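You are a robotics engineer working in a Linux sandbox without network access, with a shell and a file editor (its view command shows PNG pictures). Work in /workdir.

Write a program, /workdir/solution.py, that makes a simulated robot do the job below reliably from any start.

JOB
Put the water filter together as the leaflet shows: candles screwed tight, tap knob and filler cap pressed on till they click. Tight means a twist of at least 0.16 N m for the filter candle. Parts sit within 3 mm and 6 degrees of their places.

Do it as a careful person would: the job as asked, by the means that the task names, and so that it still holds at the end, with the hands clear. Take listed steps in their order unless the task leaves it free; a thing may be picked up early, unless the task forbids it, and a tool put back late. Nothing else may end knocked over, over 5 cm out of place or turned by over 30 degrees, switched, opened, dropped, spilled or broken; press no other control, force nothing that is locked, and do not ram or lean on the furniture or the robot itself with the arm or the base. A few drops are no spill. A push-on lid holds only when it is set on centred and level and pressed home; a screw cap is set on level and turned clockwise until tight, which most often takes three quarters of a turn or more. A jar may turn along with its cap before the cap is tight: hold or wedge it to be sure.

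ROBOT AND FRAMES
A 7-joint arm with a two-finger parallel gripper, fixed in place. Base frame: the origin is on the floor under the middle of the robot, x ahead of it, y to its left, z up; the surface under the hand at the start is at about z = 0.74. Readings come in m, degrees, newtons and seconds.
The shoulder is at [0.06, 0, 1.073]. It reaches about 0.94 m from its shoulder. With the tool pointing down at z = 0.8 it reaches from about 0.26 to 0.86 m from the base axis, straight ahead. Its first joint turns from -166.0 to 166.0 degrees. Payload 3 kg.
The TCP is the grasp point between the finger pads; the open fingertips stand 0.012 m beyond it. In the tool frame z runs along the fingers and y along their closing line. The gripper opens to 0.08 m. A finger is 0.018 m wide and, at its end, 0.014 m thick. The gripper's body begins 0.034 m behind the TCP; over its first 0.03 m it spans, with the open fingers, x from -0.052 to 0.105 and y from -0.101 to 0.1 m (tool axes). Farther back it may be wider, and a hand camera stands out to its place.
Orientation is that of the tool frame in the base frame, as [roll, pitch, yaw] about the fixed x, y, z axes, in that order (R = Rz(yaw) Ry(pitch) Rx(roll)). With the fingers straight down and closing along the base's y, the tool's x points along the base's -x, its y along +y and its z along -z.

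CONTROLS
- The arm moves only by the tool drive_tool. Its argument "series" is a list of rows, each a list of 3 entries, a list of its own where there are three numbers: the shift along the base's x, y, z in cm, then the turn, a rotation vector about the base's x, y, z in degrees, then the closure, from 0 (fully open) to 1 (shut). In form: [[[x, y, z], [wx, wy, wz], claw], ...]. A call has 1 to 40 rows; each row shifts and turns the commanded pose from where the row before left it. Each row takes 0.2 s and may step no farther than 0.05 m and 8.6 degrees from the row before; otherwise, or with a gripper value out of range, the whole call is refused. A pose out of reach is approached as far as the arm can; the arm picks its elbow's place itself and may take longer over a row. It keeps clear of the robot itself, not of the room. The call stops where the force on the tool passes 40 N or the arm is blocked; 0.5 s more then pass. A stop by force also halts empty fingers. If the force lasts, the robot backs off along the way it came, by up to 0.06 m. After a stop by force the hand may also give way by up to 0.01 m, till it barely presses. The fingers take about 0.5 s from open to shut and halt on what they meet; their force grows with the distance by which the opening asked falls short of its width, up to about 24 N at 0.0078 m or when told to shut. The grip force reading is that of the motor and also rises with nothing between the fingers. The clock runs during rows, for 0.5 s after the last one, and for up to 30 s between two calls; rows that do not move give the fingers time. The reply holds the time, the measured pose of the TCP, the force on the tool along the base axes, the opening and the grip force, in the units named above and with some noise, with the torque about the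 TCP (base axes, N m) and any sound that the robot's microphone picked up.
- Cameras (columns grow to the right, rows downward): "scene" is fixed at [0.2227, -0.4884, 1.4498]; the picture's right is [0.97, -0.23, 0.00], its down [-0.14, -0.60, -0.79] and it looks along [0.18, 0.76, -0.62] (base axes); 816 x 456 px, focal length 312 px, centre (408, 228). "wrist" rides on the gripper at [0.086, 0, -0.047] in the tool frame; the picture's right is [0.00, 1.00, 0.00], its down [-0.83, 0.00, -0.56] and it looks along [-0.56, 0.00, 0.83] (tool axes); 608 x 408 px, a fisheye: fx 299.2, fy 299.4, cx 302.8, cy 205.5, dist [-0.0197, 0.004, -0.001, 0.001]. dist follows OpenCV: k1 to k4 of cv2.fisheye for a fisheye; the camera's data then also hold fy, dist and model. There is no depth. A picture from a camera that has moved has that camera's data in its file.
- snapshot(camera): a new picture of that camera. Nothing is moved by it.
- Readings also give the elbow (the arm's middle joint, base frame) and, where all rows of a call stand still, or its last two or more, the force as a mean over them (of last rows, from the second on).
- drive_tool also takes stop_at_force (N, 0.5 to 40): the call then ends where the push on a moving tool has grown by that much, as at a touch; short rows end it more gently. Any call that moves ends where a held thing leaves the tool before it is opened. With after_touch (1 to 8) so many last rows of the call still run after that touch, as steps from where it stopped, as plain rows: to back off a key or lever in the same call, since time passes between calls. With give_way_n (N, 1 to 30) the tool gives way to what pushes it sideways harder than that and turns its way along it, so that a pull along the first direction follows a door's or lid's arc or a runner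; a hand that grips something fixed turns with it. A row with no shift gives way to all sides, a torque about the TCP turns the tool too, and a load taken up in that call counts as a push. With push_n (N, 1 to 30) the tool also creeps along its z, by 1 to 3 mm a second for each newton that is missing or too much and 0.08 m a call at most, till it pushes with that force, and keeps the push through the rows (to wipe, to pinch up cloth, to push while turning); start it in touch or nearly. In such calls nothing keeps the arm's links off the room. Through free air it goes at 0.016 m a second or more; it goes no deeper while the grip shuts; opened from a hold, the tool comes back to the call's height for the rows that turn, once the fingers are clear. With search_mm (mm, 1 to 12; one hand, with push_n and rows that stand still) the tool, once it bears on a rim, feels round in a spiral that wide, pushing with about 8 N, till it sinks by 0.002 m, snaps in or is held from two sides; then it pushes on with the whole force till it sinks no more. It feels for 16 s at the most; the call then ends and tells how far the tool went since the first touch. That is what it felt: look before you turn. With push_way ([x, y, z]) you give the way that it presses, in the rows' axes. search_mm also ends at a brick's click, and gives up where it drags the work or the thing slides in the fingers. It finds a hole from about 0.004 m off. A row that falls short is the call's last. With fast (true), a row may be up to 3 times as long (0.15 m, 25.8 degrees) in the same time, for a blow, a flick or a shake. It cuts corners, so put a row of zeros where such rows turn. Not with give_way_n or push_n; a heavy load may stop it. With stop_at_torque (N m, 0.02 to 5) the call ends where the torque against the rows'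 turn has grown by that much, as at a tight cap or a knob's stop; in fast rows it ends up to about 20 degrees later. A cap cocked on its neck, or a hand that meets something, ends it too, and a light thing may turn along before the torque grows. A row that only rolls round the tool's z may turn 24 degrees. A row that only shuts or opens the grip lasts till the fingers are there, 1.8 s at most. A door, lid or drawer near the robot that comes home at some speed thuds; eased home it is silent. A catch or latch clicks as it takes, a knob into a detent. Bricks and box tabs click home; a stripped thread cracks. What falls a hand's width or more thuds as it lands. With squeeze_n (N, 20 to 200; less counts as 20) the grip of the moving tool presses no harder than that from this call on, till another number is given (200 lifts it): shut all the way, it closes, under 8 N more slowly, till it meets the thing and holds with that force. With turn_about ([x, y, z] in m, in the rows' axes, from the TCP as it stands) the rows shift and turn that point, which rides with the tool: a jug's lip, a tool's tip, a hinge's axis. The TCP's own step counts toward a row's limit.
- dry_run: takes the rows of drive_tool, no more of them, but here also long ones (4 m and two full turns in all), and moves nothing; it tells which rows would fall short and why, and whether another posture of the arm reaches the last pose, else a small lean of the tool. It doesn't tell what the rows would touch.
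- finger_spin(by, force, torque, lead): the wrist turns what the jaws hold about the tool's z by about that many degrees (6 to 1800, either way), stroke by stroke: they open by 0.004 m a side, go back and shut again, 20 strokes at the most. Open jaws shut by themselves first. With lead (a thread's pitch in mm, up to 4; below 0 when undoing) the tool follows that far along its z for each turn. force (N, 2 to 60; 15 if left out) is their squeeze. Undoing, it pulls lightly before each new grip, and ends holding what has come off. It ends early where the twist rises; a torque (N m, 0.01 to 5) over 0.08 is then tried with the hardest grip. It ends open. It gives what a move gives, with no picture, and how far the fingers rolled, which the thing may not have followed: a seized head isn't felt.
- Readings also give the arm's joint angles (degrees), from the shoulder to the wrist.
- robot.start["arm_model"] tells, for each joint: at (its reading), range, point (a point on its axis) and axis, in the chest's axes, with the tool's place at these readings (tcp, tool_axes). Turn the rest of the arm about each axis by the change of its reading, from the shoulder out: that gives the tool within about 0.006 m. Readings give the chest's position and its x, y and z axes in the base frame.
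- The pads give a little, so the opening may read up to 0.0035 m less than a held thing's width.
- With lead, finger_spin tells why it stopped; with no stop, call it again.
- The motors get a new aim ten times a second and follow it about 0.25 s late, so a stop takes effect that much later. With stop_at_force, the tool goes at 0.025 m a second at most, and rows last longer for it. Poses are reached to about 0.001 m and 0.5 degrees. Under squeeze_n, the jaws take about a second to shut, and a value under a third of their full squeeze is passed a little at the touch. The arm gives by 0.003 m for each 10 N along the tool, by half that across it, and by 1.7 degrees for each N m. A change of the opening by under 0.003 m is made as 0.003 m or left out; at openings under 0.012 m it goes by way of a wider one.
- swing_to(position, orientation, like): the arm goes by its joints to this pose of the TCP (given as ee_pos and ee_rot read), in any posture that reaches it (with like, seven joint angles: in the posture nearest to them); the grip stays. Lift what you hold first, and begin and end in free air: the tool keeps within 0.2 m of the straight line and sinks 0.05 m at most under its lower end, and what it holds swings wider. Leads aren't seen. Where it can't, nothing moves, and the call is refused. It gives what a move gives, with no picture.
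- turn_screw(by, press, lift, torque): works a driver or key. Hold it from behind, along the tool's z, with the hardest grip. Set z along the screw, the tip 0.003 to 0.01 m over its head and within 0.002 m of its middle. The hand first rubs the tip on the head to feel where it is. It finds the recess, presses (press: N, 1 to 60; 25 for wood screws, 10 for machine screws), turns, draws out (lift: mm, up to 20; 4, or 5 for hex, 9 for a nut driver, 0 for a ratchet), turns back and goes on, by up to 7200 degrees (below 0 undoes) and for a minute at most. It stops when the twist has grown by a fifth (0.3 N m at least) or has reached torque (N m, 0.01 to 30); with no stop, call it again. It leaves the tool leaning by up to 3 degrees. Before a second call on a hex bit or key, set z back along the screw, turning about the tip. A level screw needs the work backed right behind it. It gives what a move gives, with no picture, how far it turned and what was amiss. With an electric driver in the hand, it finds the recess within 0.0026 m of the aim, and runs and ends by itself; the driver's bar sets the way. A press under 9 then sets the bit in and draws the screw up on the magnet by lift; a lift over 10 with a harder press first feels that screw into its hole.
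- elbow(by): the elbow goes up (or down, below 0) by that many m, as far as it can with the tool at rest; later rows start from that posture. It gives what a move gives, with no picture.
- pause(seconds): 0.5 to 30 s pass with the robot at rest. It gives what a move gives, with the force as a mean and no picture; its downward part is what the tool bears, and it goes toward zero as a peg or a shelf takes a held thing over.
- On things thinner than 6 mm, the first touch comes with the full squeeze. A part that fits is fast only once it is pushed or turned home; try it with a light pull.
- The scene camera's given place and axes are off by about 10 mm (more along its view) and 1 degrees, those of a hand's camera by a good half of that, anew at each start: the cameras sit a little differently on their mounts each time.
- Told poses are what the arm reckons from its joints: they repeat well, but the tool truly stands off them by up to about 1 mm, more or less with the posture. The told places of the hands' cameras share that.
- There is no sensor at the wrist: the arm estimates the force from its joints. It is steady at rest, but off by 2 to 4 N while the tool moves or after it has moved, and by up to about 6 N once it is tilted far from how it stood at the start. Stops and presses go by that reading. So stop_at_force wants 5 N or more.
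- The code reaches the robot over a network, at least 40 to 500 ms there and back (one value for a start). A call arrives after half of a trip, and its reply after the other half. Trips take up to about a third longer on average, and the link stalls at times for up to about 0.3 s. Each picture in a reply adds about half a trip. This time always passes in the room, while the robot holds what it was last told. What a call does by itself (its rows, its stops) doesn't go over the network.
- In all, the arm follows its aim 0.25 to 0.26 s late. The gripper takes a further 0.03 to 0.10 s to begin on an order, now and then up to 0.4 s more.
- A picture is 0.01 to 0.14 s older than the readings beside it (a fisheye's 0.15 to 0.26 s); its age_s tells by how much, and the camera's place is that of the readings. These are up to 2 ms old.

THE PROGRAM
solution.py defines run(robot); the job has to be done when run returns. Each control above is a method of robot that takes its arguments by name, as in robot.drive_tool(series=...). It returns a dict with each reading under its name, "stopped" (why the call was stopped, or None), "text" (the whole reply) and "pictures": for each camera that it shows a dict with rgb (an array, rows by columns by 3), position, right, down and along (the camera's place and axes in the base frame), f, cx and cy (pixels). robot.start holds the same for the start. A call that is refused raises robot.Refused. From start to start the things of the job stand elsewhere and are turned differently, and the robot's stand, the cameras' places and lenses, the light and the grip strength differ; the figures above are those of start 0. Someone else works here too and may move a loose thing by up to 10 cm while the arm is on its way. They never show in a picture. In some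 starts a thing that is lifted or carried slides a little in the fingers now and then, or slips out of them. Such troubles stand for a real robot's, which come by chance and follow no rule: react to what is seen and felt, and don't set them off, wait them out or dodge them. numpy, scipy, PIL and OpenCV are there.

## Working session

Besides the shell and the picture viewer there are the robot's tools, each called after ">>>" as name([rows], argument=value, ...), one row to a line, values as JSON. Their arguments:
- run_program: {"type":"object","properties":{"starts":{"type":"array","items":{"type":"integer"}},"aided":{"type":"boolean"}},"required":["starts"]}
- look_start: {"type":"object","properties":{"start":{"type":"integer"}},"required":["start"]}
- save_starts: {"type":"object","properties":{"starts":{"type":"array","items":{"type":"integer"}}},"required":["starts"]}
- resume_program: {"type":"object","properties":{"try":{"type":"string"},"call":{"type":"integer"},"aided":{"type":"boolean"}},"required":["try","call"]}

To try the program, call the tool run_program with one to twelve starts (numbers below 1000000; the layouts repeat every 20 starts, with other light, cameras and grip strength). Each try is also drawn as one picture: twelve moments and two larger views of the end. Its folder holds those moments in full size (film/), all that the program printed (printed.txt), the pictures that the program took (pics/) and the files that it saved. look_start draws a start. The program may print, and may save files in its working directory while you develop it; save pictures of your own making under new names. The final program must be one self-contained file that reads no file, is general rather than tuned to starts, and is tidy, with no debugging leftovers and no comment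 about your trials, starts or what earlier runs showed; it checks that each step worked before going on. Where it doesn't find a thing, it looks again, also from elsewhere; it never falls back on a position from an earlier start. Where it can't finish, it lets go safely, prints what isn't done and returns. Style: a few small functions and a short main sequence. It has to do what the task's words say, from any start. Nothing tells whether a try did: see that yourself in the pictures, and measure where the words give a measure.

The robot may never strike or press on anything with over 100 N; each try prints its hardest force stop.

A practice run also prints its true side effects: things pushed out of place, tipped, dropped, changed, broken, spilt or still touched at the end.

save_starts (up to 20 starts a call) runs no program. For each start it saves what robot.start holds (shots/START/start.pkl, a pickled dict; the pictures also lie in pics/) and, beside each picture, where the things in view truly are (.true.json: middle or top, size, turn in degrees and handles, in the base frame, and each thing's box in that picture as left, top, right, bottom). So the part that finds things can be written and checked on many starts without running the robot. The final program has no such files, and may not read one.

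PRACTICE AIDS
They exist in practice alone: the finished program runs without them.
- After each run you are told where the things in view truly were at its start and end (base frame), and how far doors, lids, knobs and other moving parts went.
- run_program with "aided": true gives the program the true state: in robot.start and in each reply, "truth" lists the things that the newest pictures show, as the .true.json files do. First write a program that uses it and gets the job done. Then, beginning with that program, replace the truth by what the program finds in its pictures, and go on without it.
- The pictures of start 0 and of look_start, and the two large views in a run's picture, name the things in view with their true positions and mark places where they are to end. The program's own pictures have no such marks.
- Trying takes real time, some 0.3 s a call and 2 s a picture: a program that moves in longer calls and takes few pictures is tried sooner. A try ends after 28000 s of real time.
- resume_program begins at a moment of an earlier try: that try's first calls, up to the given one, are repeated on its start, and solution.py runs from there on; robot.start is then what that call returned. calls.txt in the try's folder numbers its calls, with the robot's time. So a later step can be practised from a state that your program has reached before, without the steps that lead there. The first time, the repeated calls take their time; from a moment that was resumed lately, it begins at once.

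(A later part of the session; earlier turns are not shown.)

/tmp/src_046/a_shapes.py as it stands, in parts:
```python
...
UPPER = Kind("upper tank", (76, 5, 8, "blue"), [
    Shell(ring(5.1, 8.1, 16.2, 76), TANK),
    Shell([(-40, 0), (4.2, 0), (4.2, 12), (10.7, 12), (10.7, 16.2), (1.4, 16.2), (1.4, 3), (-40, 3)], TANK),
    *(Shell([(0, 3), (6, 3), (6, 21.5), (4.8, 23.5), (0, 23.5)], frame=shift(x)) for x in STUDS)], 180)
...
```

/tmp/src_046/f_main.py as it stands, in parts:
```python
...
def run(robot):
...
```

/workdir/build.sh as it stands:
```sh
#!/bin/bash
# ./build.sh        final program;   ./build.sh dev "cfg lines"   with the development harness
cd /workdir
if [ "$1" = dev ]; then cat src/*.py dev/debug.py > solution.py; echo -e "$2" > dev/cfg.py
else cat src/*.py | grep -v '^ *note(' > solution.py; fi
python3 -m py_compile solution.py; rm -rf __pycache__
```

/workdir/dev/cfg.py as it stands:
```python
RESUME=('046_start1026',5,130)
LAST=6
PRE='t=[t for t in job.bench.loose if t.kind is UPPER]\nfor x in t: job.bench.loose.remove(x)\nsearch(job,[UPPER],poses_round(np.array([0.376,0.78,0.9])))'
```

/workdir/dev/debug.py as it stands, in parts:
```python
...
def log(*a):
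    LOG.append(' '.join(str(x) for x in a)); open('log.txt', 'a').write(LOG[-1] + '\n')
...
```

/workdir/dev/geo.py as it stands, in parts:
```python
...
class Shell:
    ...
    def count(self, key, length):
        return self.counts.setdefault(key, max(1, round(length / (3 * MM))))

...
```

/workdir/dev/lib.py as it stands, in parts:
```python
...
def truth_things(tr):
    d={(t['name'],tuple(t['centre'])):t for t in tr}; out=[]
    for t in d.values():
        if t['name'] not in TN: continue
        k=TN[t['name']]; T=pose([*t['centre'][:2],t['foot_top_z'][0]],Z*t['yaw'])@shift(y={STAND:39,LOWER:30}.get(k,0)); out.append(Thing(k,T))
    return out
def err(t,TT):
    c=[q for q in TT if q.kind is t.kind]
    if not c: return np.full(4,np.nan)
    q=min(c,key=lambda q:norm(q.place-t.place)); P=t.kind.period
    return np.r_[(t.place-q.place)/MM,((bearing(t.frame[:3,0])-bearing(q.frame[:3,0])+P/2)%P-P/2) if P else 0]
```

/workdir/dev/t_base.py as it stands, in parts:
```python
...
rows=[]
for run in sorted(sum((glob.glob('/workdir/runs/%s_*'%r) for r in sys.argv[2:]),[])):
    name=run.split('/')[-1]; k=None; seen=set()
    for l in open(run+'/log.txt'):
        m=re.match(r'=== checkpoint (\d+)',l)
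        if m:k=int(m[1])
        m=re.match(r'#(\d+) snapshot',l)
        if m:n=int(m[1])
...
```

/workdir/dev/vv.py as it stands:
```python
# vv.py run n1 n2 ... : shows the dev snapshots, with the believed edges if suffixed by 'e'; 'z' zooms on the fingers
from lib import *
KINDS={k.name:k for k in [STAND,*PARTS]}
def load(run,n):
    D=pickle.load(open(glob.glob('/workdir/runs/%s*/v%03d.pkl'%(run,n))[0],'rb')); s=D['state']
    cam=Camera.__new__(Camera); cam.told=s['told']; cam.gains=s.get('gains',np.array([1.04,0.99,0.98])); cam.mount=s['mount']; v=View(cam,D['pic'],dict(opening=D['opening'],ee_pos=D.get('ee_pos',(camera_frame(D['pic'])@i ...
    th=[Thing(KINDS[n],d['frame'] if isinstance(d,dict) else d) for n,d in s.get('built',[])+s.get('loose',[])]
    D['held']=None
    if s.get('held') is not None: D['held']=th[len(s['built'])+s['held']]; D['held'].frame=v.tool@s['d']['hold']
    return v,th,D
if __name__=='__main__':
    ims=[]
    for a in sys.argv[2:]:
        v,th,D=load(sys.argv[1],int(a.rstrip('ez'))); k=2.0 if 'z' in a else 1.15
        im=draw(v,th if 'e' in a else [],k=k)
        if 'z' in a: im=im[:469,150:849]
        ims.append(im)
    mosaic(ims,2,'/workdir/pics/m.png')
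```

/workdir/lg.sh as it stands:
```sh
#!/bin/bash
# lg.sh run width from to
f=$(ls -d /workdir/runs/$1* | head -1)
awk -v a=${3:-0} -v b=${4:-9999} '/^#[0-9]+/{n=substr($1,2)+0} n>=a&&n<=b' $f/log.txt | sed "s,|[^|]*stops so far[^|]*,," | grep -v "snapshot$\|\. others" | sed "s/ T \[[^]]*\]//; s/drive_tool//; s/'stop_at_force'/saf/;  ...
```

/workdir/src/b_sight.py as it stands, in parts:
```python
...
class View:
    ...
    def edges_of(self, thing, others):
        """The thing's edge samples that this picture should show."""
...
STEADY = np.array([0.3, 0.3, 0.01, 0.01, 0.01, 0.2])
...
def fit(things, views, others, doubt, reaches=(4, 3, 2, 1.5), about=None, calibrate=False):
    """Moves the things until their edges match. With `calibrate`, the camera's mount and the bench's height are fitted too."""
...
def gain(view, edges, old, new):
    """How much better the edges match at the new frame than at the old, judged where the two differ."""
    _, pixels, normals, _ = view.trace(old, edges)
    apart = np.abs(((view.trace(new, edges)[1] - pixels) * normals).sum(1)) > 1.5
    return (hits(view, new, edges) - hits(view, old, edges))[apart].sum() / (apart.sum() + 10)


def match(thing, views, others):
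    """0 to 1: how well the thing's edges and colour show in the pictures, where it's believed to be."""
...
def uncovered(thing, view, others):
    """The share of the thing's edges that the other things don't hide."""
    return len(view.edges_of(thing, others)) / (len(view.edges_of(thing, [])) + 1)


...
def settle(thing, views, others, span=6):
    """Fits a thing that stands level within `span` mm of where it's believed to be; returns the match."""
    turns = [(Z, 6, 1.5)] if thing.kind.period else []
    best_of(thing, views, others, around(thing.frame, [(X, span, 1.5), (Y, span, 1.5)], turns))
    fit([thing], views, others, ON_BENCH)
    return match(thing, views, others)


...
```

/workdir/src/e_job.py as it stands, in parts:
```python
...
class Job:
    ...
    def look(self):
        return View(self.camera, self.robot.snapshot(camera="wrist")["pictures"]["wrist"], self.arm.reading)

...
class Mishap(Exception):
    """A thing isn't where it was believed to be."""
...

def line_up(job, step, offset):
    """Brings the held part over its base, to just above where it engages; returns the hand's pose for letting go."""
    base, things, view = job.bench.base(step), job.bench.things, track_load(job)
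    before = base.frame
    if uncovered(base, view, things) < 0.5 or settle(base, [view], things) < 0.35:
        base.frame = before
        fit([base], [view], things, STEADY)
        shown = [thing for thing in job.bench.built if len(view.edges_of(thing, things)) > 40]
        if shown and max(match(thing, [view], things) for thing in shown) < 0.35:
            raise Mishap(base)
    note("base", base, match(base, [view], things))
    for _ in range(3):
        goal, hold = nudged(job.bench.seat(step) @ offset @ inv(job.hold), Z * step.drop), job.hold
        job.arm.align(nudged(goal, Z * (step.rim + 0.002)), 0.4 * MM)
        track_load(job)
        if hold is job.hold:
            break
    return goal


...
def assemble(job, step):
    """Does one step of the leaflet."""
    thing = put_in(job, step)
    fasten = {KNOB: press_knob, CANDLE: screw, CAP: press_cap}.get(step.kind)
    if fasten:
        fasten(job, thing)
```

```bash
cd /workdir; awk '/checkpoint 9 /{p=1} /checkpoint 12 /{p=0} p' runs/046_start1022/log.txt | grep "base\|seated\|checkpoint\|spin\|\. in" | sed 's/ H \[[^]]*\]//; s/  */ /g; s/ q \[[^]]*\]//' | cut -c1-260; cd dev; cat > /tmp/tt.py <<'E'
from vv import *
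for f in sorted(glob.glob('/workdir/runs/046_start1022/v*.pkl')):
    n=int(f[-7:-4])
    if 200<n<312:
        D=pickle.load(open(f,'rb')); print(n,[(t['name'][-5:],np.round(np.array(t['centre'][:2])*1000,1).tolist(),t['yaw']) for t in D['truth'] if t['name'] in('blue upper tank','filter stand')])
E
PYTHONPATH=. python3 /tmp/tt.py | awk '{k=$0; sub(/^[0-9]+ /,"",k); if(k!=p)print; p=k}' | cut -c1-120 | tail -22
```

```text
=== checkpoint 9 call 221 cpu 37
 . base tank m0.89 S [ -1.2 -0.3 172. ] up [-0. -0.] yaw 0.0 err [-2. 1.4 0.1] tilt 0
 . in [-0. 0.1 0.3] candle m0.00 S [-61.4 -0.5 189.1] up [0.1 0.2] yaw 0.1 err [-1.7 1.8 0.2] tilt 0
 . seated [-0.1 -0.7 -0.1] 0.2 candle m0.73 S [-61.3 -1. 188.7] up [-0.2 0.1] yaw 0.0 err [-2.1 1.4 -0.2] tilt 0
#242 finger_spin {'by': 1440, 'force': 24, 'torque': 0.26, 'lead': 1.6} t574 p [0.4715, 0.6156, 0.996] F [0.4, 0.0, 0.1] T [0.13, 0.17, -0.16] o37.4 |fingers rolled: 1060.0|strokes: 7
#243 finger_spin {'by': 1440, 'force': 24, 'torque': 0.26, 'lead': 1.6} t594 p [0.4717, 0.6155, 0.996] F [1.1, -0.9, -0.2] T [0.09, 0.07, -0.18] o37.4 |fingers rolled: 22.0|strokes: 2|stopped: the twist at the wrist rose to the torque asked for
 . seated [0.9 0.5 0.2] 0.2 candle m0.72 S [-60.4 -0.5 184.2] up [-0.1 -0.2] yaw 0.0 err [-2.2 1. 0.3] tilt 0
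=== checkpoint 10 call 247 cpu 39
 . base tank m0.83 S [ -0.4 0.1 172. ] up [-0. -0.] yaw 0.7 err [-2.2 1. 0.1] tilt 0
 . in [0. 0.1 0.4] candle m0.00 S [ -0.7 0.3 189.2] up [ 0.2 -0.1] yaw 20.6 err [-1.2 1.3 0.3] tilt 0
 . seated [-0.9 -0.4 0.3] 0.3 candle m0.71 S [ -1.2 -0.3 189.1] up [ 0.1 -0.3] yaw 0.7 err [-2.1 1.2 0.2] tilt 0
#266 finger_spin {'by': 1440, 'force': 24, 'torque': 0.26, 'lead': 1.6} t697 p [0.5124, 0.5737, 0.9957] F [1.1, -1.5, -1.0] T [0.12, 0.08, -0.26] o35.8 |fingers rolled: 1050.0|strokes: 7
#267 finger_spin {'by': 1440, 'force': 24, 'torque': 0.26, 'lead': 1.6} t718 p [0.5126, 0.5737, 0.9955] F [1.7, -0.7, -1.2] T [0.08, 0.3, -0.23] o35.8 |fingers rolled: 32.0|strokes: 2|stopped: the twist at the wrist rose to the torque asked for
#268 finger_spin {'by': 1440, 'force': 24, 'torque': 0.26, 'lead': 1.6} t730 p [0.5126, 0.5741, 0.9957] F [1.4, -0.6, -0.6] T [-0.02, 0.17, -0.15] o36.2 |fingers rolled: 2.0|strokes: 2|stopped: the twist at the wrist rose to the torque asked for
 . seated [ 1.5 -0.6 -0.2] 0.1 candle m0.73 S [ 0.3 -0.8 183.8] up [-0.1 0.1] yaw 0.7 err [-1.4 1. -0.1] tilt 0
=== checkpoint 11 call 272 cpu 40
 . base tank m0.78 S [ -3.2 -0.8 172. ] up [-0. -0.] yaw 0.8 err [-3.8 3.4 0.1] tilt 0
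 . in [ 1.6 -1.6 0.6] candle m0.00 S [ 59. -0.4 189.4] up [0. 0.2] yaw 120.7 err [-1.3 0.9 0.5] tilt 0
 . seated [ 2.1 -0.3 0.7] 0.5 candle m0.68 S [ 58.9 -0.3 189.5] up [-0.2 -0.5] yaw 0.8 err [-1.8 1.8 0.6] tilt 0
#293 finger_spin {'by': 1440, 'force': 24, 'torque': 0.26, 'lead': 1.6} t842 p [0.5558, 0.5301, 0.9952] F [1.3, -1.0, 0.6] T [0.3, 0.06, -0.19] o37.4 |fingers rolled: 1050.0|strokes: 7
#294 finger_spin {'by': 1440, 'force': 24, 'torque': 0.26, 'lead': 1.6} t864 p [0.5563, 0.5302, 0.995] F [1.5, -1.0, -0.5] T [0.06, 0.28, -0.21] o36.8 |fingers rolled: 41.0|strokes: 2|stopped: the twist at the wrist rose to the torque asked for
#295 finger_spin {'by': 1440, 'force': 24, 'torque': 0.26, 'lead': 1.6} t876 p [0.5561, 0.5305, 0.995] F [1.7, -0.7, 0.9] T [0.06, 0.05, -0.16] o35.8 |fingers rolled: 2.0|strokes: 2|stopped: the twist at the wrist rose to the torque asked for
 . seated [ 2. -0.7 -1.4] 0.3 candle m0.61 S [ 59.8 -1. 182.6] up [-0.3 -0.2] yaw 0.8 err [-1.6 1.8 -1.3] tilt 0Traceback (most recent call last):
  File "/tmp/tt.py", line 1, in <module>
    from vv import *
  File "/workdir/dev/vv.py", line 2, in <module>
    from lib import *
  File "/workdir/dev/lib.py", line 2, in <module>
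    for f in ('a_shapes','b_sight','c_arm','d_plan'): exec(open(f'/workdir/src/{f}.py').read())
                                                      ~~~~^^^^^^^^^^^^^^^^^^^^^^^^^^^^^^^^^^^^^
  File "<string>", line 6, in <module>
ModuleNotFoundError: No module named 'cv2'
```

```bash
cd /workdir/dev; cat > t_base2.py <<'E'
from vv import *
import re
from multiprocessing import Pool
def fit_base(base, view, things, spans):
    edges = view.edges_of(base, things)
    fit([base], [view], things, STEADY)
    for span in spans if len(edges) > 40 else []:
        firm = base.frame
        if settle(base, [view], things, span) < 0.35 or gain(view, edges, firm, base.frame) < 0.15:
            base.frame = firm
def old(base, view, things, _):
    before = base.frame
    if uncovered(base, view, things) < 0.5 or settle(base, [view], things) < 0.35:
        base.frame = before
        fit([base], [view], things, STEADY)
def one(run):
    name=run.split('/')[-1]; k=None; seq=[]
    for l in open(run+'/log.txt'):
        m=re.match(r'=== checkpoint (\d+)',l)
        if m:k=int(m[1])
        m=re.match(r'#(\d+) snapshot',l)
        if m:n=int(m[1])
        if k and 6<=k<=12 and ('. base' in l or '. seated' in l):
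            seq.append((k,'base' in l,n))
            if k==12: break
    if len(seq)<10 or seq[-1][0]!=12: return
    L=[(k,b,load(name,n)) for k,b,n in seq]; out=[]
    for f,spans,seated in (old,0,0),(fit_base,(1.5,6),0),(fit_base,(1.5,6),1):
        fr=None; E=[]
        for k,b,(v,th,D) in L:
            if not b and not seated: continue
            base=[t for t in th if t.kind is UPPER][0]; keep=base.frame
            if fr is not None: base.frame=fr
            f(base,v,th,spans); fr=base.frame; m=match(base,[v],th)
            if b: E.append(np.r_[(err(base,truth_things(D['truth']))-(err(D['held'],truth_things(D['truth'])) if 0 else 0))[[0,1,3]],m])
            base.frame=keep
        out.append(np.array(E))
    return name,out
with Pool(8) as p: R=[r for r in p.map(one,sorted(sum((glob.glob('/workdir/runs/%s_*'%r) for r in sys.argv[1:]),[]))) if r]
for name,out in R: print(name[-4:],*['| %s max %.1f'%(o[-1].round(1),np.nanmax(norm(o[:,:2],axis=1))) for o in out])
for i in range(3):
    A=np.vstack([o[i][:-1] for _,o in R]); C=np.array([o[i][-1] for _,o in R]); print(i,'others rms',np.sqrt(np.nanmean(A[:,:3]**2,0)).round(2),'m',A[:,3].mean().round(3),'cover rms',np.sqrt(np.nanmean(C[:,:3]**2,0)).round(2),'m',C[:,3].mean().round(3))
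E
nproc; python3 t_base2.py 045 046 | sed 's/  */ /g; s/\[ /[/g'
```

```text
2
1000 | [-0.5 0.7 0.6 0.9] max 1.1 | [-0.4 0.6 0.6 0.9] max 0.9 | [-0.6 0.8 0.5 0.9] max 0.9
1008 | [-0.1 0.2 0. 0.9] max 1.7 | [-0.2 0.3 -0. 0.9] max 1.8 | [-0.3 0.3 -0.3 0.9] max 1.6
1012 | [nan nan nan 0.] max 0.9 | [nan nan nan 0.] max 0.7 | [nan nan nan 0.] max 0.8
1013 | [0.1 -0.2 0.8 0.7] max 1.1 | [0.1 -0.2 0.8 0.7] max 0.8 | [-0.5 -0.3 0.4 0.8] max 0.8
1014 | [-0.4 -0. -0.3 0.8] max 1.1 | [-0.3 0.1 -0.5 0.8] max 0.9 | [-0.4 0. -0.3 0.8] max 0.9
1015 | [0.4 -0.2 0.6 0.8] max 0.9 | [0.4 -0.1 0.7 0.8] max 1.0 | [0.2 0. 0.5 0.8] max 0.9
1016 | [-1.3 1.5 0.3 0.8] max 2.0 | [-0.4 0.8 0.2 0.9] max 1.1 | [-0.5 0.8 0.2 0.9] max 1.0
1017 | [0.4 1. 0.6 0.8] max 1.4 | [0.4 1. 0.6 0.8] max 1.2 | [0.4 0.8 0.5 0.8] max 1.2
1018 | [-1.2 -1. 1.3 0.3] max 1.6 | [-1.8 0.6 0. 0.8] max 1.9 | [-1.1 -0.2 0.1 0.8] max 1.3
1020 | [-0. -0. 0. 0.7] max 0.9 | [-0.1 0.1 -0. 0.8] max 0.8 | [-0.1 0. -0.3 0.9] max 0.8
1028 | [0.7 0.7 -0.1 0. ] max 1.5 | [0.7 0.6 -0.1 0. ] max 1.3 | [-0.2 0.1 -0.5 0. ] max 1.3
1019 | [0.5 -0.6 -0.3 0.8] max 1.0 | [0.5 -0.6 -0.3 0.8] max 1.0 | [-0.4 0.2 -0.3 0.9] max 1.0
1021 | [-0.8 0.5 1.7 0.3] max 1.3 | [-1. 0.7 0.2 0.8] max 1.3 | [-0.8 0.5 0.2 0.8] max 1.2
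1022 | [-4.2 4. 0.5 0.7] max 5.8 | [-2.1 2. 0.6 0.8] max 2.9 | [-2. 1.7 0.3 0.7] max 2.6
1023 | [0.6 0.8 0.3 0.8] max 1.8 | [0.6 0.8 0.4 0.8] max 1.4 | [0.7 0.6 0.3 0.8] max 1.5
1025 | [-0.3 0. 0. 0.9] max 0.9 | [-0.4 0. 0. 0.9] max 1.0 | [-0.3 -0.1 0. 0.9] max 0.9
1027 | [-0.2 0.7 0.6 0.4] max 0.9 | [-0.3 0.9 -0.4 0.8] max 0.9 | [-0.1 0.5 -0.2 0.8] max 0.7
1029 | [0.5 -0.2 0.5 0.8] max 1.1 | [0.5 -0.2 0.5 0.8] max 1.1 | [0.3 0. 0.3 0.9] max 1.2
1030 | [-0. 0.9 0.3 0.7] max 0.9 | [-0. 0.9 0.3 0.7] max 0.9 | [0. 0.8 0.2 0.7] max 0.9
1039 | [-0.5 0.6 1.6 0.2] max 1.8 | [-0.4 0.9 1.2 0.2] max 1.5 | [0.2 -0.3 0.3 0.3] max 1.6
1059 | [-0.2 0.5 0. 0.9] max 1.0 | [-0.1 0.4 -0. 0.9] max 0.9 | [0.2 -0.1 0. 0.9] max 1.0
0 others rms [0.77 0.69 0.25] m 0.786 cover rms [1.08 1.11 0.72] m 0.632
1 others rms [0.65 0.61 0.25] m 0.781 cover rms [0.75 0.74 0.47] m 0.703
2 others rms [0.65 0.6 0.23] m 0.783 cover rms [0.64 0.57 0.33] m 0.723
```

```bash
cd /workdir; cat > /tmp/sub.py <<'E'
def sub(f,a,b):
    f='/workdir/src/'+f; s=open(f).read(); assert s.count(a)==1,(f,a,s.count(a)); open(f,'w').write(s.replace(a,b))
E
python3 - <<'E'
exec(open('/tmp/sub.py').read())
sub('e_job.py','''def line_up(job, step, offset):
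''','''def fit_base(base, view, things):
    """Fits a built-in part where it was, unless the picture clearly shows it a little way off."""
    edges = view.edges_of(base, things)
    fit([base], [view], things, STEADY)
    for span in (1.5, 6) if len(edges) > 40 else []:
        firm = base.frame
        if settle(base, [view], things, span) < 0.35 or gain(view, edges, firm, base.frame) < 0.15:
            base.frame = firm


def line_up(job, step, offset):
''')
sub('e_job.py','''    before = base.frame
    if uncovered(base, view, things) < 0.5 or settle(base, [view], things) < 0.35:
        base.frame = before
        fit([base], [view], things, STEADY)
        shown = [thing for thing in job.bench.built if len(view.edges_of(thing, things)) > 40]
        if shown and max(match(thing, [view], things) for thing in shown) < 0.35:
            raise Mishap(base)
''','''    fit_base(base, view, things)
    shown = [thing for thing in job.bench.built if len(view.edges_of(thing, things)) > 40]
    if shown and max(match(thing, [view], things) for thing in shown) < 0.3:
        raise Mishap(base)
''')
sub('e_job.py','''    """Does one step of the leaflet."""
''','''    """Does one step of the leaflet. Pressing and screwing may shift the base in its own seat, so that is looked at again."""
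''')
sub('e_job.py','''        fasten(job, thing)
''','''        fasten(job, thing)
        fit_base(job.bench.base(step), job.look(), job.bench.things)
''')
E
cd dev; python3 vv.py 046_start1039 $(awk '/checkpoint 12 /{p=1} /snapshot/{n=substr($1,2)} p&&/\. base/{print n"e",n; exit}' ../runs/046_start1039/log.txt); grep -A3 -m1 -B3 "base tank m0.1" ../runs/046_start1039/log.txt | cut -c1-200
```

```text
#310 drive_tool {} rows 20 t978 p [0.5143, 0.5736, 1.0625] F [1.0, -0.2, -1.1] T [0.24, 0.13, 0.22] o55.4 q [ 58  35 -10  70   6  75 -47] 
#311 snapshot
   . load 0 0.2 px 0.00 cover m0.65 S [ -1.1   0.  276.2] up [ 0.2 -0.7] yaw 1.0 H [ 0.3  0.2 46.9] err [ 0.5 -0.6 -0.3] tilt 1
   . base tank m0.15 S [ -0.5  -0.8 172. ] up [ 0. -0.] yaw 0.6 H [  2.    1.8 151. ] err [-0.5  0.6 -0.5] tilt 0
#312 drive_tool {'stop_at_force': 6} rows 11 t982 p [0.5146, 0.5733, 1.0365] F [-0.5, 0.7, -0.9] T [0.04, 0.06, 0.25] o55.4 q [ 58  36 -10  72   6  72 -47] 
#313 drive_tool {'stop_at_force': 6} rows 10 t985 p [0.5147, 0.5736, 1.0369] F [0.9, 0.6, -0.3] T [0.13, 0.12, 0.33] o55.4 q [ 58  36 -10  72   6  72 -47] 
#314 drive_tool {'stop_at_force': 6} rows 10 t988 p [0.5144, 0.5724, 1.0367] F [-0.5, -0.6, -0.8] T [0.17, -0.08, 0.31] o55.4 q [ 58  36  -9  72   5  72 -47] 
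```

View /workdir/pics/m.png

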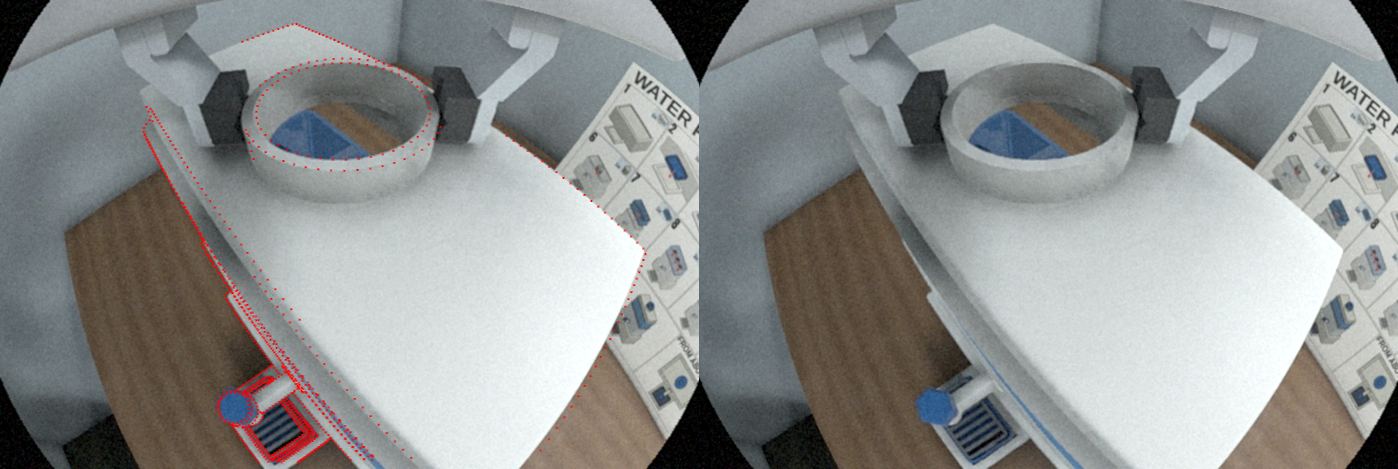

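```bash
cd /workdir; ./build.sh dev "DROP=[2,5,12]"
```

```text
(no output)
```

>>> run_program(starts=[2000,2001,2002,2003,2004,2005,2006,2007,2009,2019], aided=true)

```text
start 2000: the program ran to its end; ended at 1316 s after 415 calls; force stops 0; side effects: none; picture: runs/048_start2000/film.png
truly, at the start (base frame, m): drip dish middle [0.324, 0.45, 0.747], turned -34.0 degrees; drip grid middle [0.429, 0.383, 0.749], turned -34.0 degrees; clear lower tank middle [0.231, 0.699, 0.79], turned -44.0 degrees; mineral cartridge middle [0.292, 0.549, 0.778], turned -42.0 degrees; blue upper tank middle [0.393, 0.799, 0.778], turned -66.0 degrees; red sealing washer middle [0.55, 0.358, 0.744], turned -12.0 degrees; red sealing washer middle [0.605, 0.31, 0.744], turned -53.0 degrees; red sealing washer middle [0.643, 0.27, 0.744], turned -40.0 degrees; filter cover middle [0.758, 0.42, 0.762], turned -54.0 degrees; green filler sieve middle [0.484, 0.293, 0.755], turned -56.0 degrees; blue tap knob middle [0.654, 0.199, 0.749], turned -48.0 degrees; filter candle middle [0.602, 0.422, 0.777], turned -52.0 degrees; filter candle middle [0.662, 0.335, 0.777], turned -54.0 degrees; filter candle middle [0.725, 0.255, 0.777], turned -61.0 degrees; blue filler cap middle [0.561, 0.223, 0.754], turned -45.0 degrees; filter stand middle [0.488, 0.545, 0.785], turned -45.0 degrees
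truly, at the end (base frame, m): drip dish middle [0.447, 0.502, 0.754], turned -45.0 degrees; drip grid middle [0.446, 0.502, 0.76], turned -45.0 degrees; clear lower tank middle [0.494, 0.55, 0.874], turned -45.0 degrees; mineral cartridge middle [0.514, 0.571, 0.866], turned -21.0 degrees; blue upper tank middle [0.515, 0.572, 0.95], turned -44.0 degrees; filter cover middle [0.515, 0.572, 1.003], turned -45.0 degrees; green filler sieve middle [0.514, 0.573, 1.02], turned -46.0 degrees; blue tap knob middle [0.447, 0.502, 0.871], turned -56.0 degrees; blue filler cap middle [0.514, 0.573, 1.044], turned -14.0 degrees; filter stand middle [0.488, 0.544, 0.785], turned -45.0 degrees
DONE

start 2001: the program ran to its end; ended at 1138 s after 457 calls; force stops 0; side effects: none; picture: runs/048_start2001/film.png
truly, at the start (base frame, m): drip dish middle [0.325, 0.451, 0.747], turned -48.0 degrees; drip grid middle [0.442, 0.384, 0.749], turned -32.0 degrees; clear lower tank middle [0.202, 0.695, 0.79], turned -60.0 degrees; mineral cartridge middle [0.269, 0.528, 0.778], turned -43.0 degrees; blue upper tank middle [0.34, 0.826, 0.778], turned -60.0 degrees; red sealing washer middle [0.533, 0.342, 0.744], turned -39.0 degrees; red sealing washer middle [0.627, 0.328, 0.744], turned -36.0 degrees; red sealing washer middle [0.663, 0.272, 0.744], turned -69.0 degrees; filter cover middle [0.794, 0.438, 0.762], turned -57.0 degrees; green filler sieve middle [0.484, 0.292, 0.755], turned -41.0 degrees; blue tap knob middle [0.65, 0.166, 0.749], turned -58.0 degrees; filter candle middle [0.605, 0.388, 0.777], turned -50.0 degrees; filter candle middle [0.695, 0.358, 0.777], turned -25.0 degrees; filter candle middle [0.767, 0.303, 0.777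], turned -69.0 degrees; blue filler cap middle [0.552, 0.246, 0.754], turned -45.0 degrees
truly, at the end (base frame, m): drip dish middle [0.447, 0.504, 0.754], turned -45.0 degrees; drip grid middle [0.448, 0.504, 0.76], turned -45.0 degrees; clear lower tank middle [0.494, 0.552, 0.874], turned -45.0 degrees; mineral cartridge middle [0.515, 0.574, 0.866], turned -68.0 degrees; blue upper tank middle [0.515, 0.573, 0.95], turned -44.0 degrees; red sealing washer middle [0.558, 0.532, 0.92], turned -122.0 degrees; filter cover middle [0.728, 0.297, 0.762], turned -45.0 degrees; green filler sieve middle [0.166, 0.646, 0.755], turned -12.0 degrees; blue tap knob middle [0.447, 0.504, 0.871], turned 42.0 degrees; filter candle middle [0.515, 0.573, 0.961], turned -51.0 degrees; filter candle middle [0.472, 0.615, 0.961], turned -6.0 degrees; filter candle middle [0.597, 0.468, 0.759], turned -44.0 degrees; blue filler cap middle [0.653, 0.179, 0.754], turned -165.0 degrees
FAILED Trouble('the hand has no room to take the filter candle')

start 2002: the program ran to its end; ended at 1223 s after 408 calls; force stops 0; side effects: none; picture: runs/048_start2002/film.png
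truly, at the start (base frame, m): drip dish middle [0.315, 0.495, 0.747], turned -12.0 degrees; drip grid middle [0.423, 0.366, 0.749], turned -45.0 degrees; clear lower tank middle [0.205, 0.706, 0.79], turned -46.0 degrees; mineral cartridge middle [0.347, 0.616, 0.778], turned -38.0 degrees; blue upper tank middle [0.391, 0.839, 0.778], turned -19.0 degrees; red sealing washer middle [0.52, 0.37, 0.744], turned -42.0 degrees; red sealing washer middle [0.595, 0.301, 0.744], turned -45.0 degrees; red sealing washer middle [0.685, 0.242, 0.744], turned -41.0 degrees; filter cover middle [0.722, 0.431, 0.762], turned -54.0 degrees; green filler sieve middle [0.494, 0.284, 0.755], turned -60.0 degrees; blue tap knob middle [0.601, 0.152, 0.749], turned -46.0 degrees; filter candle middle [0.604, 0.374, 0.777], turned -56.0 degrees; filter candle middle [0.662, 0.324, 0.777], turned -48.0 degrees; filter candle middle [0.731, 0.274, 0.777], turned -54.0 degrees; blue filler cap middle [0.577, 0.232, 0.754], turned -39.0 degrees
truly, at the end (base frame, m): drip dish middle [0.447, 0.504, 0.754], turned -45.0 degrees; drip grid middle [0.448, 0.503, 0.76], turned -46.0 degrees; clear lower tank middle [0.494, 0.551, 0.874], turned -45.0 degrees; mineral cartridge middle [0.515, 0.572, 0.866], turned 62.0 degrees; blue upper tank middle [0.515, 0.572, 0.95], turned -46.0 degrees; filter cover middle [0.882, 0.368, 0.762], turned 155.0 degrees; green filler sieve middle [0.177, 0.657, 0.755], turned 10.0 degrees; blue tap knob middle [0.446, 0.504, 0.871], turned 54.0 degrees; filter candle middle [0.515, 0.572, 0.961], turned -50.0 degrees; filter candle middle [0.473, 0.615, 0.961], turned -45.0 degrees; filter candle middle [0.557, 0.529, 0.961], turned 56.0 degrees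; blue filler cap middle [0.685, 0.234, 0.754], turned -149.0 degrees
SKIPPED 12 the hand has no room to take the cover
FAILED StopIteration()

start 2003: the program ran to its end; ended at 473 s after 224 calls; force stops 0; side effects: none; picture: runs/048_start2003/film.png
truly, at the start (base frame, m): drip dish middle [0.31, 0.455, 0.747], turned -48.0 degrees; drip grid middle [0.415, 0.398, 0.749], turned -50.0 degrees; clear lower tank middle [0.212, 0.692, 0.79], turned -41.0 degrees; mineral cartridge middle [0.274, 0.551, 0.778], turned -54.0 degrees; blue upper tank middle [0.438, 0.819, 0.778], turned -40.0 degrees; red sealing washer middle [0.554, 0.346, 0.744], turned -65.0 degrees; red sealing washer middle [0.607, 0.31, 0.744], turned -44.0 degrees; red sealing washer middle [0.693, 0.23, 0.744], turned -23.0 degrees; filter cover middle [0.783, 0.422, 0.762], turned -56.0 degrees; green filler sieve middle [0.484, 0.31, 0.755], turned -44.0 degrees; blue tap knob middle [0.664, 0.185, 0.749], turned -39.0 degrees; filter candle middle [0.573, 0.415, 0.777], turned -30.0 degrees; filter candle middle [0.66, 0.369, 0.777], turned -44.0 degrees; filter candle middle [0.733, 0.275, 0.777], turned -33.0 degrees; blue filler cap middle [0.558, 0.234, 0.754], turned -52.0 degrees
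truly, at the end (base frame, m): drip dish middle [0.447, 0.502, 0.754], turned -44.0 degrees; drip grid middle [0.448, 0.503, 0.76], turned -45.0 degrees; clear lower tank middle [0.494, 0.55, 0.874], turned -44.0 degrees; mineral cartridge middle [0.515, 0.572, 0.866], turned -73.0 degrees; blue upper tank middle [0.415, 0.829, 0.778], turned 13.0 degrees; red sealing washer middle [0.554, 0.346, 0.744], turned -65.0 degrees; red sealing washer middle [0.607, 0.31, 0.744], turned -44.0 degrees; red sealing washer middle [0.693, 0.23, 0.744], turned -23.0 degrees; filter cover middle [0.783, 0.422, 0.762], turned -56.0 degrees; green filler sieve middle [0.484, 0.31, 0.755], turned -44.0 degrees; blue tap knob middle [0.447, 0.502, 0.871], turned 82.0 degrees; filter candle middle [0.24, 0.529, 0.777], turned -20.0 degrees; filter candle middle [0.164, 0.646, 0.777], turned 26.0 degrees; filter candle middle [0.733, 0.275, 0.777], turned -33.0 degrees; blue filler cap middle [0.558, 0.234, 0.754], turned -52.0 degrees
SKIPPED 5 the hand has no room to take the upper tank
FAILED StopIteration()

start 2004: the program ran to its end; ended at 2013 s after 469 calls; force stops 13, the hardest at 73 N; side effects: none; picture: runs/048_start2004/film.png
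truly, at the start (base frame, m): drip dish middle [0.334, 0.459, 0.747], turned -23.0 degrees; drip grid middle [0.395, 0.371, 0.749], turned -38.0 degrees; clear lower tank middle [0.222, 0.682, 0.79], turned -34.0 degrees; mineral cartridge middle [0.258, 0.52, 0.778], turned -35.0 degrees; blue upper tank middle [0.394, 0.783, 0.778], turned -59.0 degrees; red sealing washer middle [0.517, 0.357, 0.744], turned -25.0 degrees; red sealing washer middle [0.599, 0.304, 0.744], turned -33.0 degrees; red sealing washer middle [0.645, 0.204, 0.744], turned -44.0 degrees; filter cover middle [0.782, 0.454, 0.762], turned -47.0 degrees; green filler sieve middle [0.459, 0.313, 0.755], turned -52.0 degrees; blue tap knob middle [0.696, 0.236, 0.749], turned -9.0 degrees; filter candle middle [0.607, 0.414, 0.777], turned -58.0 degrees; filter candle middle [0.652, 0.347, 0.777], turned -52.0 degrees; filter candle middle [0.749, 0.271, 0.777], turned -40.0 degrees; blue filler cap middle [0.549, 0.254, 0.754], turned -47.0 degrees
truly, at the end (base frame, m): drip dish middle [0.446, 0.509, 0.754], turned -47.0 degrees; drip grid middle [0.446, 0.509, 0.76], turned -47.0 degrees; clear lower tank middle [0.496, 0.555, 0.874], turned -47.0 degrees; mineral cartridge middle [0.518, 0.576, 0.866], turned -55.0 degrees; blue upper tank middle [0.473, 0.807, 0.789], turned -71.0 degrees; red sealing washer middle [0.517, 0.357, 0.744], turned -25.0 degrees; red sealing washer middle [0.599, 0.304, 0.744], turned -33.0 degrees; red sealing washer middle [0.645, 0.204, 0.744], turned -44.0 degrees; filter cover middle [0.782, 0.454, 0.762], turned -47.0 degrees; green filler sieve middle [0.459, 0.313, 0.755], turned -52.0 degrees; blue tap knob middle [0.447, 0.509, 0.871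], turned 50.0 degrees; filter candle middle [0.176, 0.657, 0.777], turned -38.0 degrees; filter candle middle [0.652, 0.347, 0.777], turned -52.0 degrees; filter candle middle [0.749, 0.271, 0.777], turned -40.0 degrees; blue filler cap middle [0.549, 0.254, 0.754], turned -47.0 degrees
SKIPPED 5 the upper tank doesn't get into its seat
FAILED StopIteration()

start 2005: the program ran to its end; ended at 1263 s after 482 calls; force stops 0; side effects: none; picture: runs/048_start2005/film.png
truly, at the start (base frame, m): drip dish middle [0.332, 0.461, 0.747], turned -58.0 degrees; drip grid middle [0.441, 0.379, 0.749], turned -50.0 degrees; clear lower tank middle [0.193, 0.676, 0.79], turned -57.0 degrees; mineral cartridge middle [0.276, 0.538, 0.778], turned -38.0 degrees; blue upper tank middle [0.383, 0.784, 0.778], turned -65.0 degrees; red sealing washer middle [0.536, 0.336, 0.744], turned -46.0 degrees; red sealing washer middle [0.618, 0.316, 0.744], turned -41.0 degrees; red sealing washer middle [0.611, 0.249, 0.744], turned -45.0 degrees; filter cover middle [0.765, 0.475, 0.762], turned -18.0 degrees; green filler sieve middle [0.483, 0.288, 0.755], turned -39.0 degrees; blue tap knob middle [0.668, 0.2, 0.749], turned -45.0 degrees; filter candle middle [0.576, 0.405, 0.777], turned -67.0 degrees; filter candle middle [0.663, 0.358, 0.777], turned -57.0 degrees; filter candle middle [0.705, 0.296, 0.777], turned -20.0 degrees; blue filler cap middle [0.544, 0.229, 0.754], turned -49.0 degrees
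truly, at the end (base frame, m): drip dish middle [0.447, 0.503, 0.754], turned -45.0 degrees; drip grid middle [0.447, 0.504, 0.76], turned -46.0 degrees; clear lower tank middle [0.494, 0.551, 0.874], turned -45.0 degrees; mineral cartridge middle [0.516, 0.572, 0.866], turned -57.0 degrees; blue upper tank middle [0.515, 0.573, 0.95], turned -44.0 degrees; filter cover middle [0.515, 0.573, 1.003], turned -44.0 degrees; green filler sieve middle [0.516, 0.573, 1.02], turned -19.0 degrees; blue tap knob middle [0.447, 0.503, 0.871], turned 78.0 degrees; blue filler cap middle [0.516, 0.573, 1.044], turned -98.0 degrees
DONE

start 2006: the program ran to its end; ended at 509 s after 211 calls; force stops 0; side effects: none; picture: runs/048_start2006/film.png
truly, at the start (base frame, m): drip dish middle [0.327, 0.456, 0.747], turned -33.0 degrees; drip grid middle [0.43, 0.364, 0.749], turned -53.0 degrees; clear lower tank middle [0.206, 0.69, 0.79], turned -24.0 degrees; mineral cartridge middle [0.272, 0.53, 0.778], turned -47.0 degrees; blue upper tank middle [0.409, 0.819, 0.778], turned -42.0 degrees; red sealing washer middle [0.546, 0.352, 0.744], turned -29.0 degrees; red sealing washer middle [0.59, 0.295, 0.744], turned -43.0 degrees; red sealing washer middle [0.652, 0.28, 0.744], turned -53.0 degrees; filter cover middle [0.774, 0.469, 0.762], turned -38.0 degrees; green filler sieve middle [0.49, 0.289, 0.755], turned -37.0 degrees; blue tap knob middle [0.618, 0.135, 0.749], turned -56.0 degrees; filter candle middle [0.609, 0.394, 0.777], turned -57.0 degrees; filter candle middle [0.667, 0.361, 0.777], turned -64.0 degrees; filter candle middle [0.753, 0.281, 0.777], turned -22.0 degrees; blue filler cap middle [0.543, 0.227, 0.754],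 turned -43.0 degrees; filter stand middle [0.488, 0.544, 0.785], turned -45.0 degrees
truly, at the end (base frame, m): drip dish middle [0.446, 0.504, 0.754], turned -44.0 degrees; drip grid middle [0.446, 0.503, 0.76], turned -44.0 degrees; clear lower tank middle [0.494, 0.551, 0.874], turned -45.0 degrees; mineral cartridge middle [0.516, 0.572, 0.866], turned -68.0 degrees; blue upper tank middle [0.578, 0.724, 0.778], turned -35.0 degrees; red sealing washer middle [0.388, 0.36, 0.744], turned 19.0 degrees; red sealing washer middle [0.59, 0.295, 0.744], turned -43.0 degrees; red sealing washer middle [0.652, 0.28, 0.744], turned -53.0 degrees; filter cover middle [0.197, 0.679, 0.762], turned -45.0 degrees; green filler sieve middle [0.49, 0.289, 0.755], turned -37.0 degrees; blue tap knob middle [0.447, 0.503, 0.871], turned 53.0 degrees; filter candle middle [0.293, 0.455, 0.777], turned -78.0 degrees; filter candle middle [0.642, 0.168, 0.777], turned -174.0 degrees; filter candle middle [0.753, 0.281, 0.777], turned -22.0 degrees; blue filler cap middle [0.543, 0.227, 0.754], turned -43.0 degrees
SKIPPED 5 the hand has no room to take the upper tank
FAILED StopIteration()

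start 2007: the program ran to its end; ended at 569 s after 213 calls; force stops 0; side effects: none; picture: runs/048_start2007/film.png
truly, at the start (base frame, m): drip dish middle [0.348, 0.464, 0.747], turned -58.0 degrees; drip grid middle [0.444, 0.388, 0.749], turned -37.0 degrees; clear lower tank middle [0.188, 0.668, 0.79], turned -53.0 degrees; mineral cartridge middle [0.252, 0.525, 0.778], turned -61.0 degrees; blue upper tank middle [0.39, 0.817, 0.778], turned -39.0 degrees; red sealing washer middle [0.55, 0.354, 0.744], turned -21.0 degrees; red sealing washer middle [0.595, 0.301, 0.744], turned -45.0 degrees; red sealing washer middle [0.678, 0.267, 0.744], turned -48.0 degrees; filter cover middle [0.711, 0.431, 0.762], turned -42.0 degrees; green filler sieve middle [0.474, 0.298, 0.755], turned -48.0 degrees; blue tap knob middle [0.646, 0.144, 0.749], turned -12.0 degrees; filter candle middle [0.587, 0.404, 0.777], turned -32.0 degrees; filter candle middle [0.655, 0.329, 0.777], turned -29.0 degrees; filter candle middle [0.766, 0.275, 0.777], turned -46.0 degrees; blue filler cap middle [0.57, 0.234, 0.754], turned -49.0 degrees; filter stand middle [0.488, 0.544, 0.785], turned -45.0 degrees
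truly, at the end (base frame, m): drip dish middle [0.447, 0.504, 0.754], turned -45.0 degrees; drip grid middle [0.446, 0.505, 0.76], turned -45.0 degrees; clear lower tank middle [0.494, 0.552, 0.874], turned -45.0 degrees; mineral cartridge middle [0.515, 0.573, 0.866], turned -70.0 degrees; blue upper tank middle [0.531, 0.73, 0.778], turned -44.0 degrees; red sealing washer middle [0.272, 0.497, 0.744], turned -44.0 degrees; red sealing washer middle [0.595, 0.301, 0.744], turned -45.0 degrees; red sealing washer middle [0.678, 0.267, 0.744], turned -48.0 degrees; filter cover middle [0.23, 0.712, 0.762], turned -45.0 degrees; green filler sieve middle [0.474, 0.298, 0.755], turned -48.0 degrees; blue tap knob middle [0.447, 0.504, 0.871], turned 98.0 degrees; filter candle middle [0.145, 0.626, 0.777], turned 8.0 degrees; filter candle middle [0.655, 0.329, 0.777], turned -29.0 degrees; filter candle middle [0.766, 0.275, 0.777], turned -46.0 degrees; blue filler cap middle [0.57, 0.234, 0.754], turned -49.0 degrees; filter stand middle [0.488, 0.545, 0.785], turned -45.0 degrees
SKIPPED 5 the hand has no room to take the upper tank
FAILED StopIteration()

start 2009: the program ran to its end; ended at 1061 s after 413 calls; force stops 0; side effects: none; picture: runs/048_start2009/film.png
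truly, at the start (base frame, m): drip dish middle [0.575, 0.098, 0.747], turned -81.0 degrees; drip grid middle [0.56, -0.023, 0.749], turned -101.0 degrees; clear lower tank middle [0.656, 0.359, 0.79], turned -89.0 degrees; mineral cartridge middle [0.625, 0.193, 0.778], turned -70.0 degrees; blue upper tank middle [0.852, 0.279, 0.778], turned -84.0 degrees; red sealing washer middle [0.712, -0.129, 0.744], turned -104.0 degrees; red sealing washer middle [0.654, -0.184, 0.744], turned -93.0 degrees; red sealing washer middle [0.651, -0.264, 0.744], turned -87.0 degrees; filter cover middle [0.842, -0.272, 0.762], turned -87.0 degrees; green filler sieve middle [0.545, -0.138, 0.755], turned -98.0 degrees; blue tap knob middle [0.602, -0.352, 0.749], turned -98.0 degrees; filter candle middle [0.775, -0.126, 0.777], turned -94.0 degrees; filter candle middle [0.737, -0.229, 0.777], turned -98.0 degrees; filter candle middle [0.674, -0.339, 0.777], turned -77.0 degrees; blue filler cap middle [0.566, -0.247, 0.754], turned -86.0 degrees; filter stand middle [0.73, 0.04, 0.785], turned -90.0 degrees
truly, at the end (base frame, m): drip dish middle [0.672, 0.04, 0.754], turned -90.0 degrees; drip grid middle [0.672, 0.04, 0.76], turned -90.0 degrees; clear lower tank middle [0.738, 0.041, 0.874], turned -90.0 degrees; mineral cartridge middle [0.768, 0.041, 0.866], turned -119.0 degrees; blue upper tank middle [0.768, 0.04, 0.95], turned -90.0 degrees; filter cover middle [0.768, 0.04, 1.003], turned -89.0 degrees; green filler sieve middle [0.768, 0.041, 1.02], turned -77.0 degrees; blue tap knob middle [0.671, 0.041, 0.871], turned 32.0 degrees; blue filler cap middle [0.768, 0.041, 1.044], turned -46.0 degrees; filter stand middle [0.73, 0.04, 0.785], turned -90.0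 degrees
DONE

start 2019: the program ran to its end; ended at 1340 s after 441 calls; force stops 0; side effects: none; picture: runs/048_start2019/film.png
truly, at the start (base frame, m): drip dish middle [0.326, 0.436, 0.747], turned -44.0 degrees; drip grid middle [0.411, 0.375, 0.749], turned -52.0 degrees; clear lower tank middle [0.19, 0.67, 0.79], turned -56.0 degrees; mineral cartridge middle [0.263, 0.529, 0.778], turned -62.0 degrees; blue upper tank middle [0.361, 0.836, 0.778], turned -23.0 degrees; red sealing washer middle [0.533, 0.37, 0.744], turned -52.0 degrees; red sealing washer middle [0.678, 0.296, 0.744], turned -33.0 degrees; red sealing washer middle [0.599, 0.316, 0.744], turned -45.0 degrees; filter cover middle [0.749, 0.537, 0.762], turned -39.0 degrees; green filler sieve middle [0.479, 0.299, 0.755], turned -52.0 degrees; blue tap knob middle [0.716, 0.257, 0.749], turned -12.0 degrees; filter candle middle [0.624, 0.398, 0.777], turned -45.0 degrees; filter candle middle [0.731, 0.383, 0.777], turned -8.0 degrees; filter candle middle [0.769, 0.298, 0.777], turned -46.0 degrees; blue filler cap middle [0.548, 0.25, 0.754], turned -34.0 degrees; filter stand middle [0.488, 0.544, 0.785], turned -45.0 degrees
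truly, at the end (base frame, m): drip dish middle [0.446, 0.503, 0.754], turned -46.0 degrees; drip grid middle [0.447, 0.504, 0.76], turned -46.0 degrees; clear lower tank middle [0.493, 0.551, 0.874], turned -45.0 degrees; mineral cartridge middle [0.514, 0.572, 0.866], turned -55.0 degrees; blue upper tank middle [0.514, 0.572, 0.95], turned -45.0 degrees; filter cover middle [0.514, 0.572, 1.003], turned -45.0 degrees; green filler sieve middle [0.513, 0.572, 1.02], turned -62.0 degrees; blue tap knob middle [0.446, 0.503, 0.871], turned -32.0 degrees; blue filler cap middle [0.513, 0.572, 1.044], turned -4.0 degrees; filter stand middle [0.488, 0.544, 0.785], turned -45.0 degrees
DONE
```

```bash
cd /workdir; a=$(grep "TEST DROP upper" runs/048_start2004/log.txt | cut -d' ' -f1 | tr -d '#'); ./lg.sh 048_start2004 190 $a $((a+48)) | grep -v "swing_to"; grep -c "passed\|blocked" runs/048_start2004/log.txt
```

```text
#157 TEST DROP upper tank [0.4262, 0.6355, 1.011]
 . TRUE SLIDE blue upper tank [-108.7 -76.1 209.7] tilt 92 at [0.473 0.807 0.789]
 . MISHAP tank m0.00 S [-101.2 33.4 215.2] up [-1.7 -4.9] yaw -6.2 H [0.7 -46.3 62.] err [-8.5 -141.7 202.5] tilt 92
#159 {} t345 p [0.4263, 0.6353, 1.0605] F [0.2, -2.0, -0.8] o0.0 
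#160 {} t352 p [0.4478, 0.667, 0.97] F [1.0, -0.8, 0.2] o80.1 
#162 {} t357 p [0.4674, 0.6468, 0.9694] F [-0.2, -0.6, -0.6] o80.1 
#164 {} t362 p [0.4865, 0.6651, 0.9701] F [0.2, -1.3, 1.1] o80.1 
 . found upper tank tank m0.62 S [-218.9 105.1 50.3] up [25.7 51.2] yaw -26.6 H [-55. -134.1 181.4] err [-1.7 5.6 -1.4] tilt 92
#166 {} t396 p [0.4177, 0.6249, 0.9134] F [-1.3, -1.4, 4.1] o80.1 | 15: the force on the tool passed its limit at 50 N (the readings are from after the stop); the commanded pose is now the m
#167 {saf: 12} t398 p [0.4184, 0.6268, 0.9135] F [-2.3, -7.0, 5.0] o80.1 | 1: FORCE
#168 {} t400 p [0.4189, 0.6281, 0.9616] F [1.1, -1.6, -0.2] o80.1 |
#169 {} t408 p [0.3845, 0.7279, 0.9277] F [-1.0, -1.2, 0.0] o80.1 |
#171 {} t413 p [0.407, 0.7179, 0.9282] F [-0.6, -0.8, 0.9] o80.1 |
#173 {} t418 p [0.4126, 0.7149, 0.9277] F [0.1, -2.1, -0.4] o80.1 |
 . found upper tank tank m0.15 S [-192.8 158.8 -0.] up [-0. 0.] yaw -22.8 H [90.7 -94.8 189.7] err [18.7 13.2 -12.6] tilt 92
#175 {} t454 p [0.3758, 0.6592, 1.0068] F [-0.3, -1.9, -0.5] o80.1 |
#177 {} t460 p [0.4171, 0.5884, 0.9869] F [-0.1, -2.1, -1.0] o80.1 |
#179 {} t465 p [0.4308, 0.4187, 1.0264] F [-0.9, -1.6, -1.4] o80.1 |
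#181 {} t470 p [0.572, 0.3632, 0.9961] F [0.6, -2.3, 1.5] o80.1 |
#183 {} t475 p [0.6214, 0.2842, 0.9861] F [1.6, -2.1, -0.3] o80.1 |
#185 {} t479 p [0.6212, 0.2817, 0.9883] F [1.2, 0.1, -0.3] o80.1 |
#187 {} t484 p [0.6147, 0.2886, 0.969] F [-0.4, -1.5, -1.4] o80.1 |
 . found upper tank tank m0.25 S [-194.9 145. -0.] up [-0. -0.] yaw -26.4 H [383.3 417.7 153.6] err [7.4 4.9 -12.6] tilt 92
#189 {} t519 p [0.3046, 0.7261, 1.0082] F [0.8, -1.7, -0.7] o80.1 |
#191 {} t524 p [0.3454, 0.6557, 0.988] F [0.9, -1.6, 0.2] o80.1 |
#193 {} t530 p [0.3594, 0.4865, 1.0283] F [0.8, -1.9, -0.1] o80.1 |
#195 {} t534 p [0.501, 0.4305, 0.9981] F [-0.3, -0.6, -0.3] o80.1 |
#197 {} t539 p [0.5498, 0.352, 0.9886] F [-0.3, -0.9, 0.0] o80.1 |
#199 {} t544 p [0.543, 0.3585, 0.9682] F [0.5, -2.8, -1.6] o80.1 |
 . found upper tank tank m0.77 S [-212.9 103.1 49.3] up [25. 51.5] yaw -25.9 H [312.6 350.1 118.] err [1. 0.5 -2.6] tilt 92
#201 {} t583 p [0.4075, 0.6073, 0.9677] F [1.7, -1.3, -0.8] o80.1 
#202 {} t585 p [0.4189, 0.6204, 0.913] F [-1.0, -2.3, 1.8] o80.1 | 4: the force on the tool passed its limit at 48 N (the readings are from after the stop); the commanded pose is now the mea
#203 {saf: 12} t587 p [0.4221, 0.6251, 0.9158] F [-2.7, -7.6, 3.0] o80.1 | 2: FORCE
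#204 {} t589 p [0.4215, 0.6245, 0.9637] F [0.4, -0.8, -1.6] o80.1 |
#205 {} t597 p [0.386, 0.7239, 0.9277] F [0.8, -1.6, -0.4] o80.1 |
13
```

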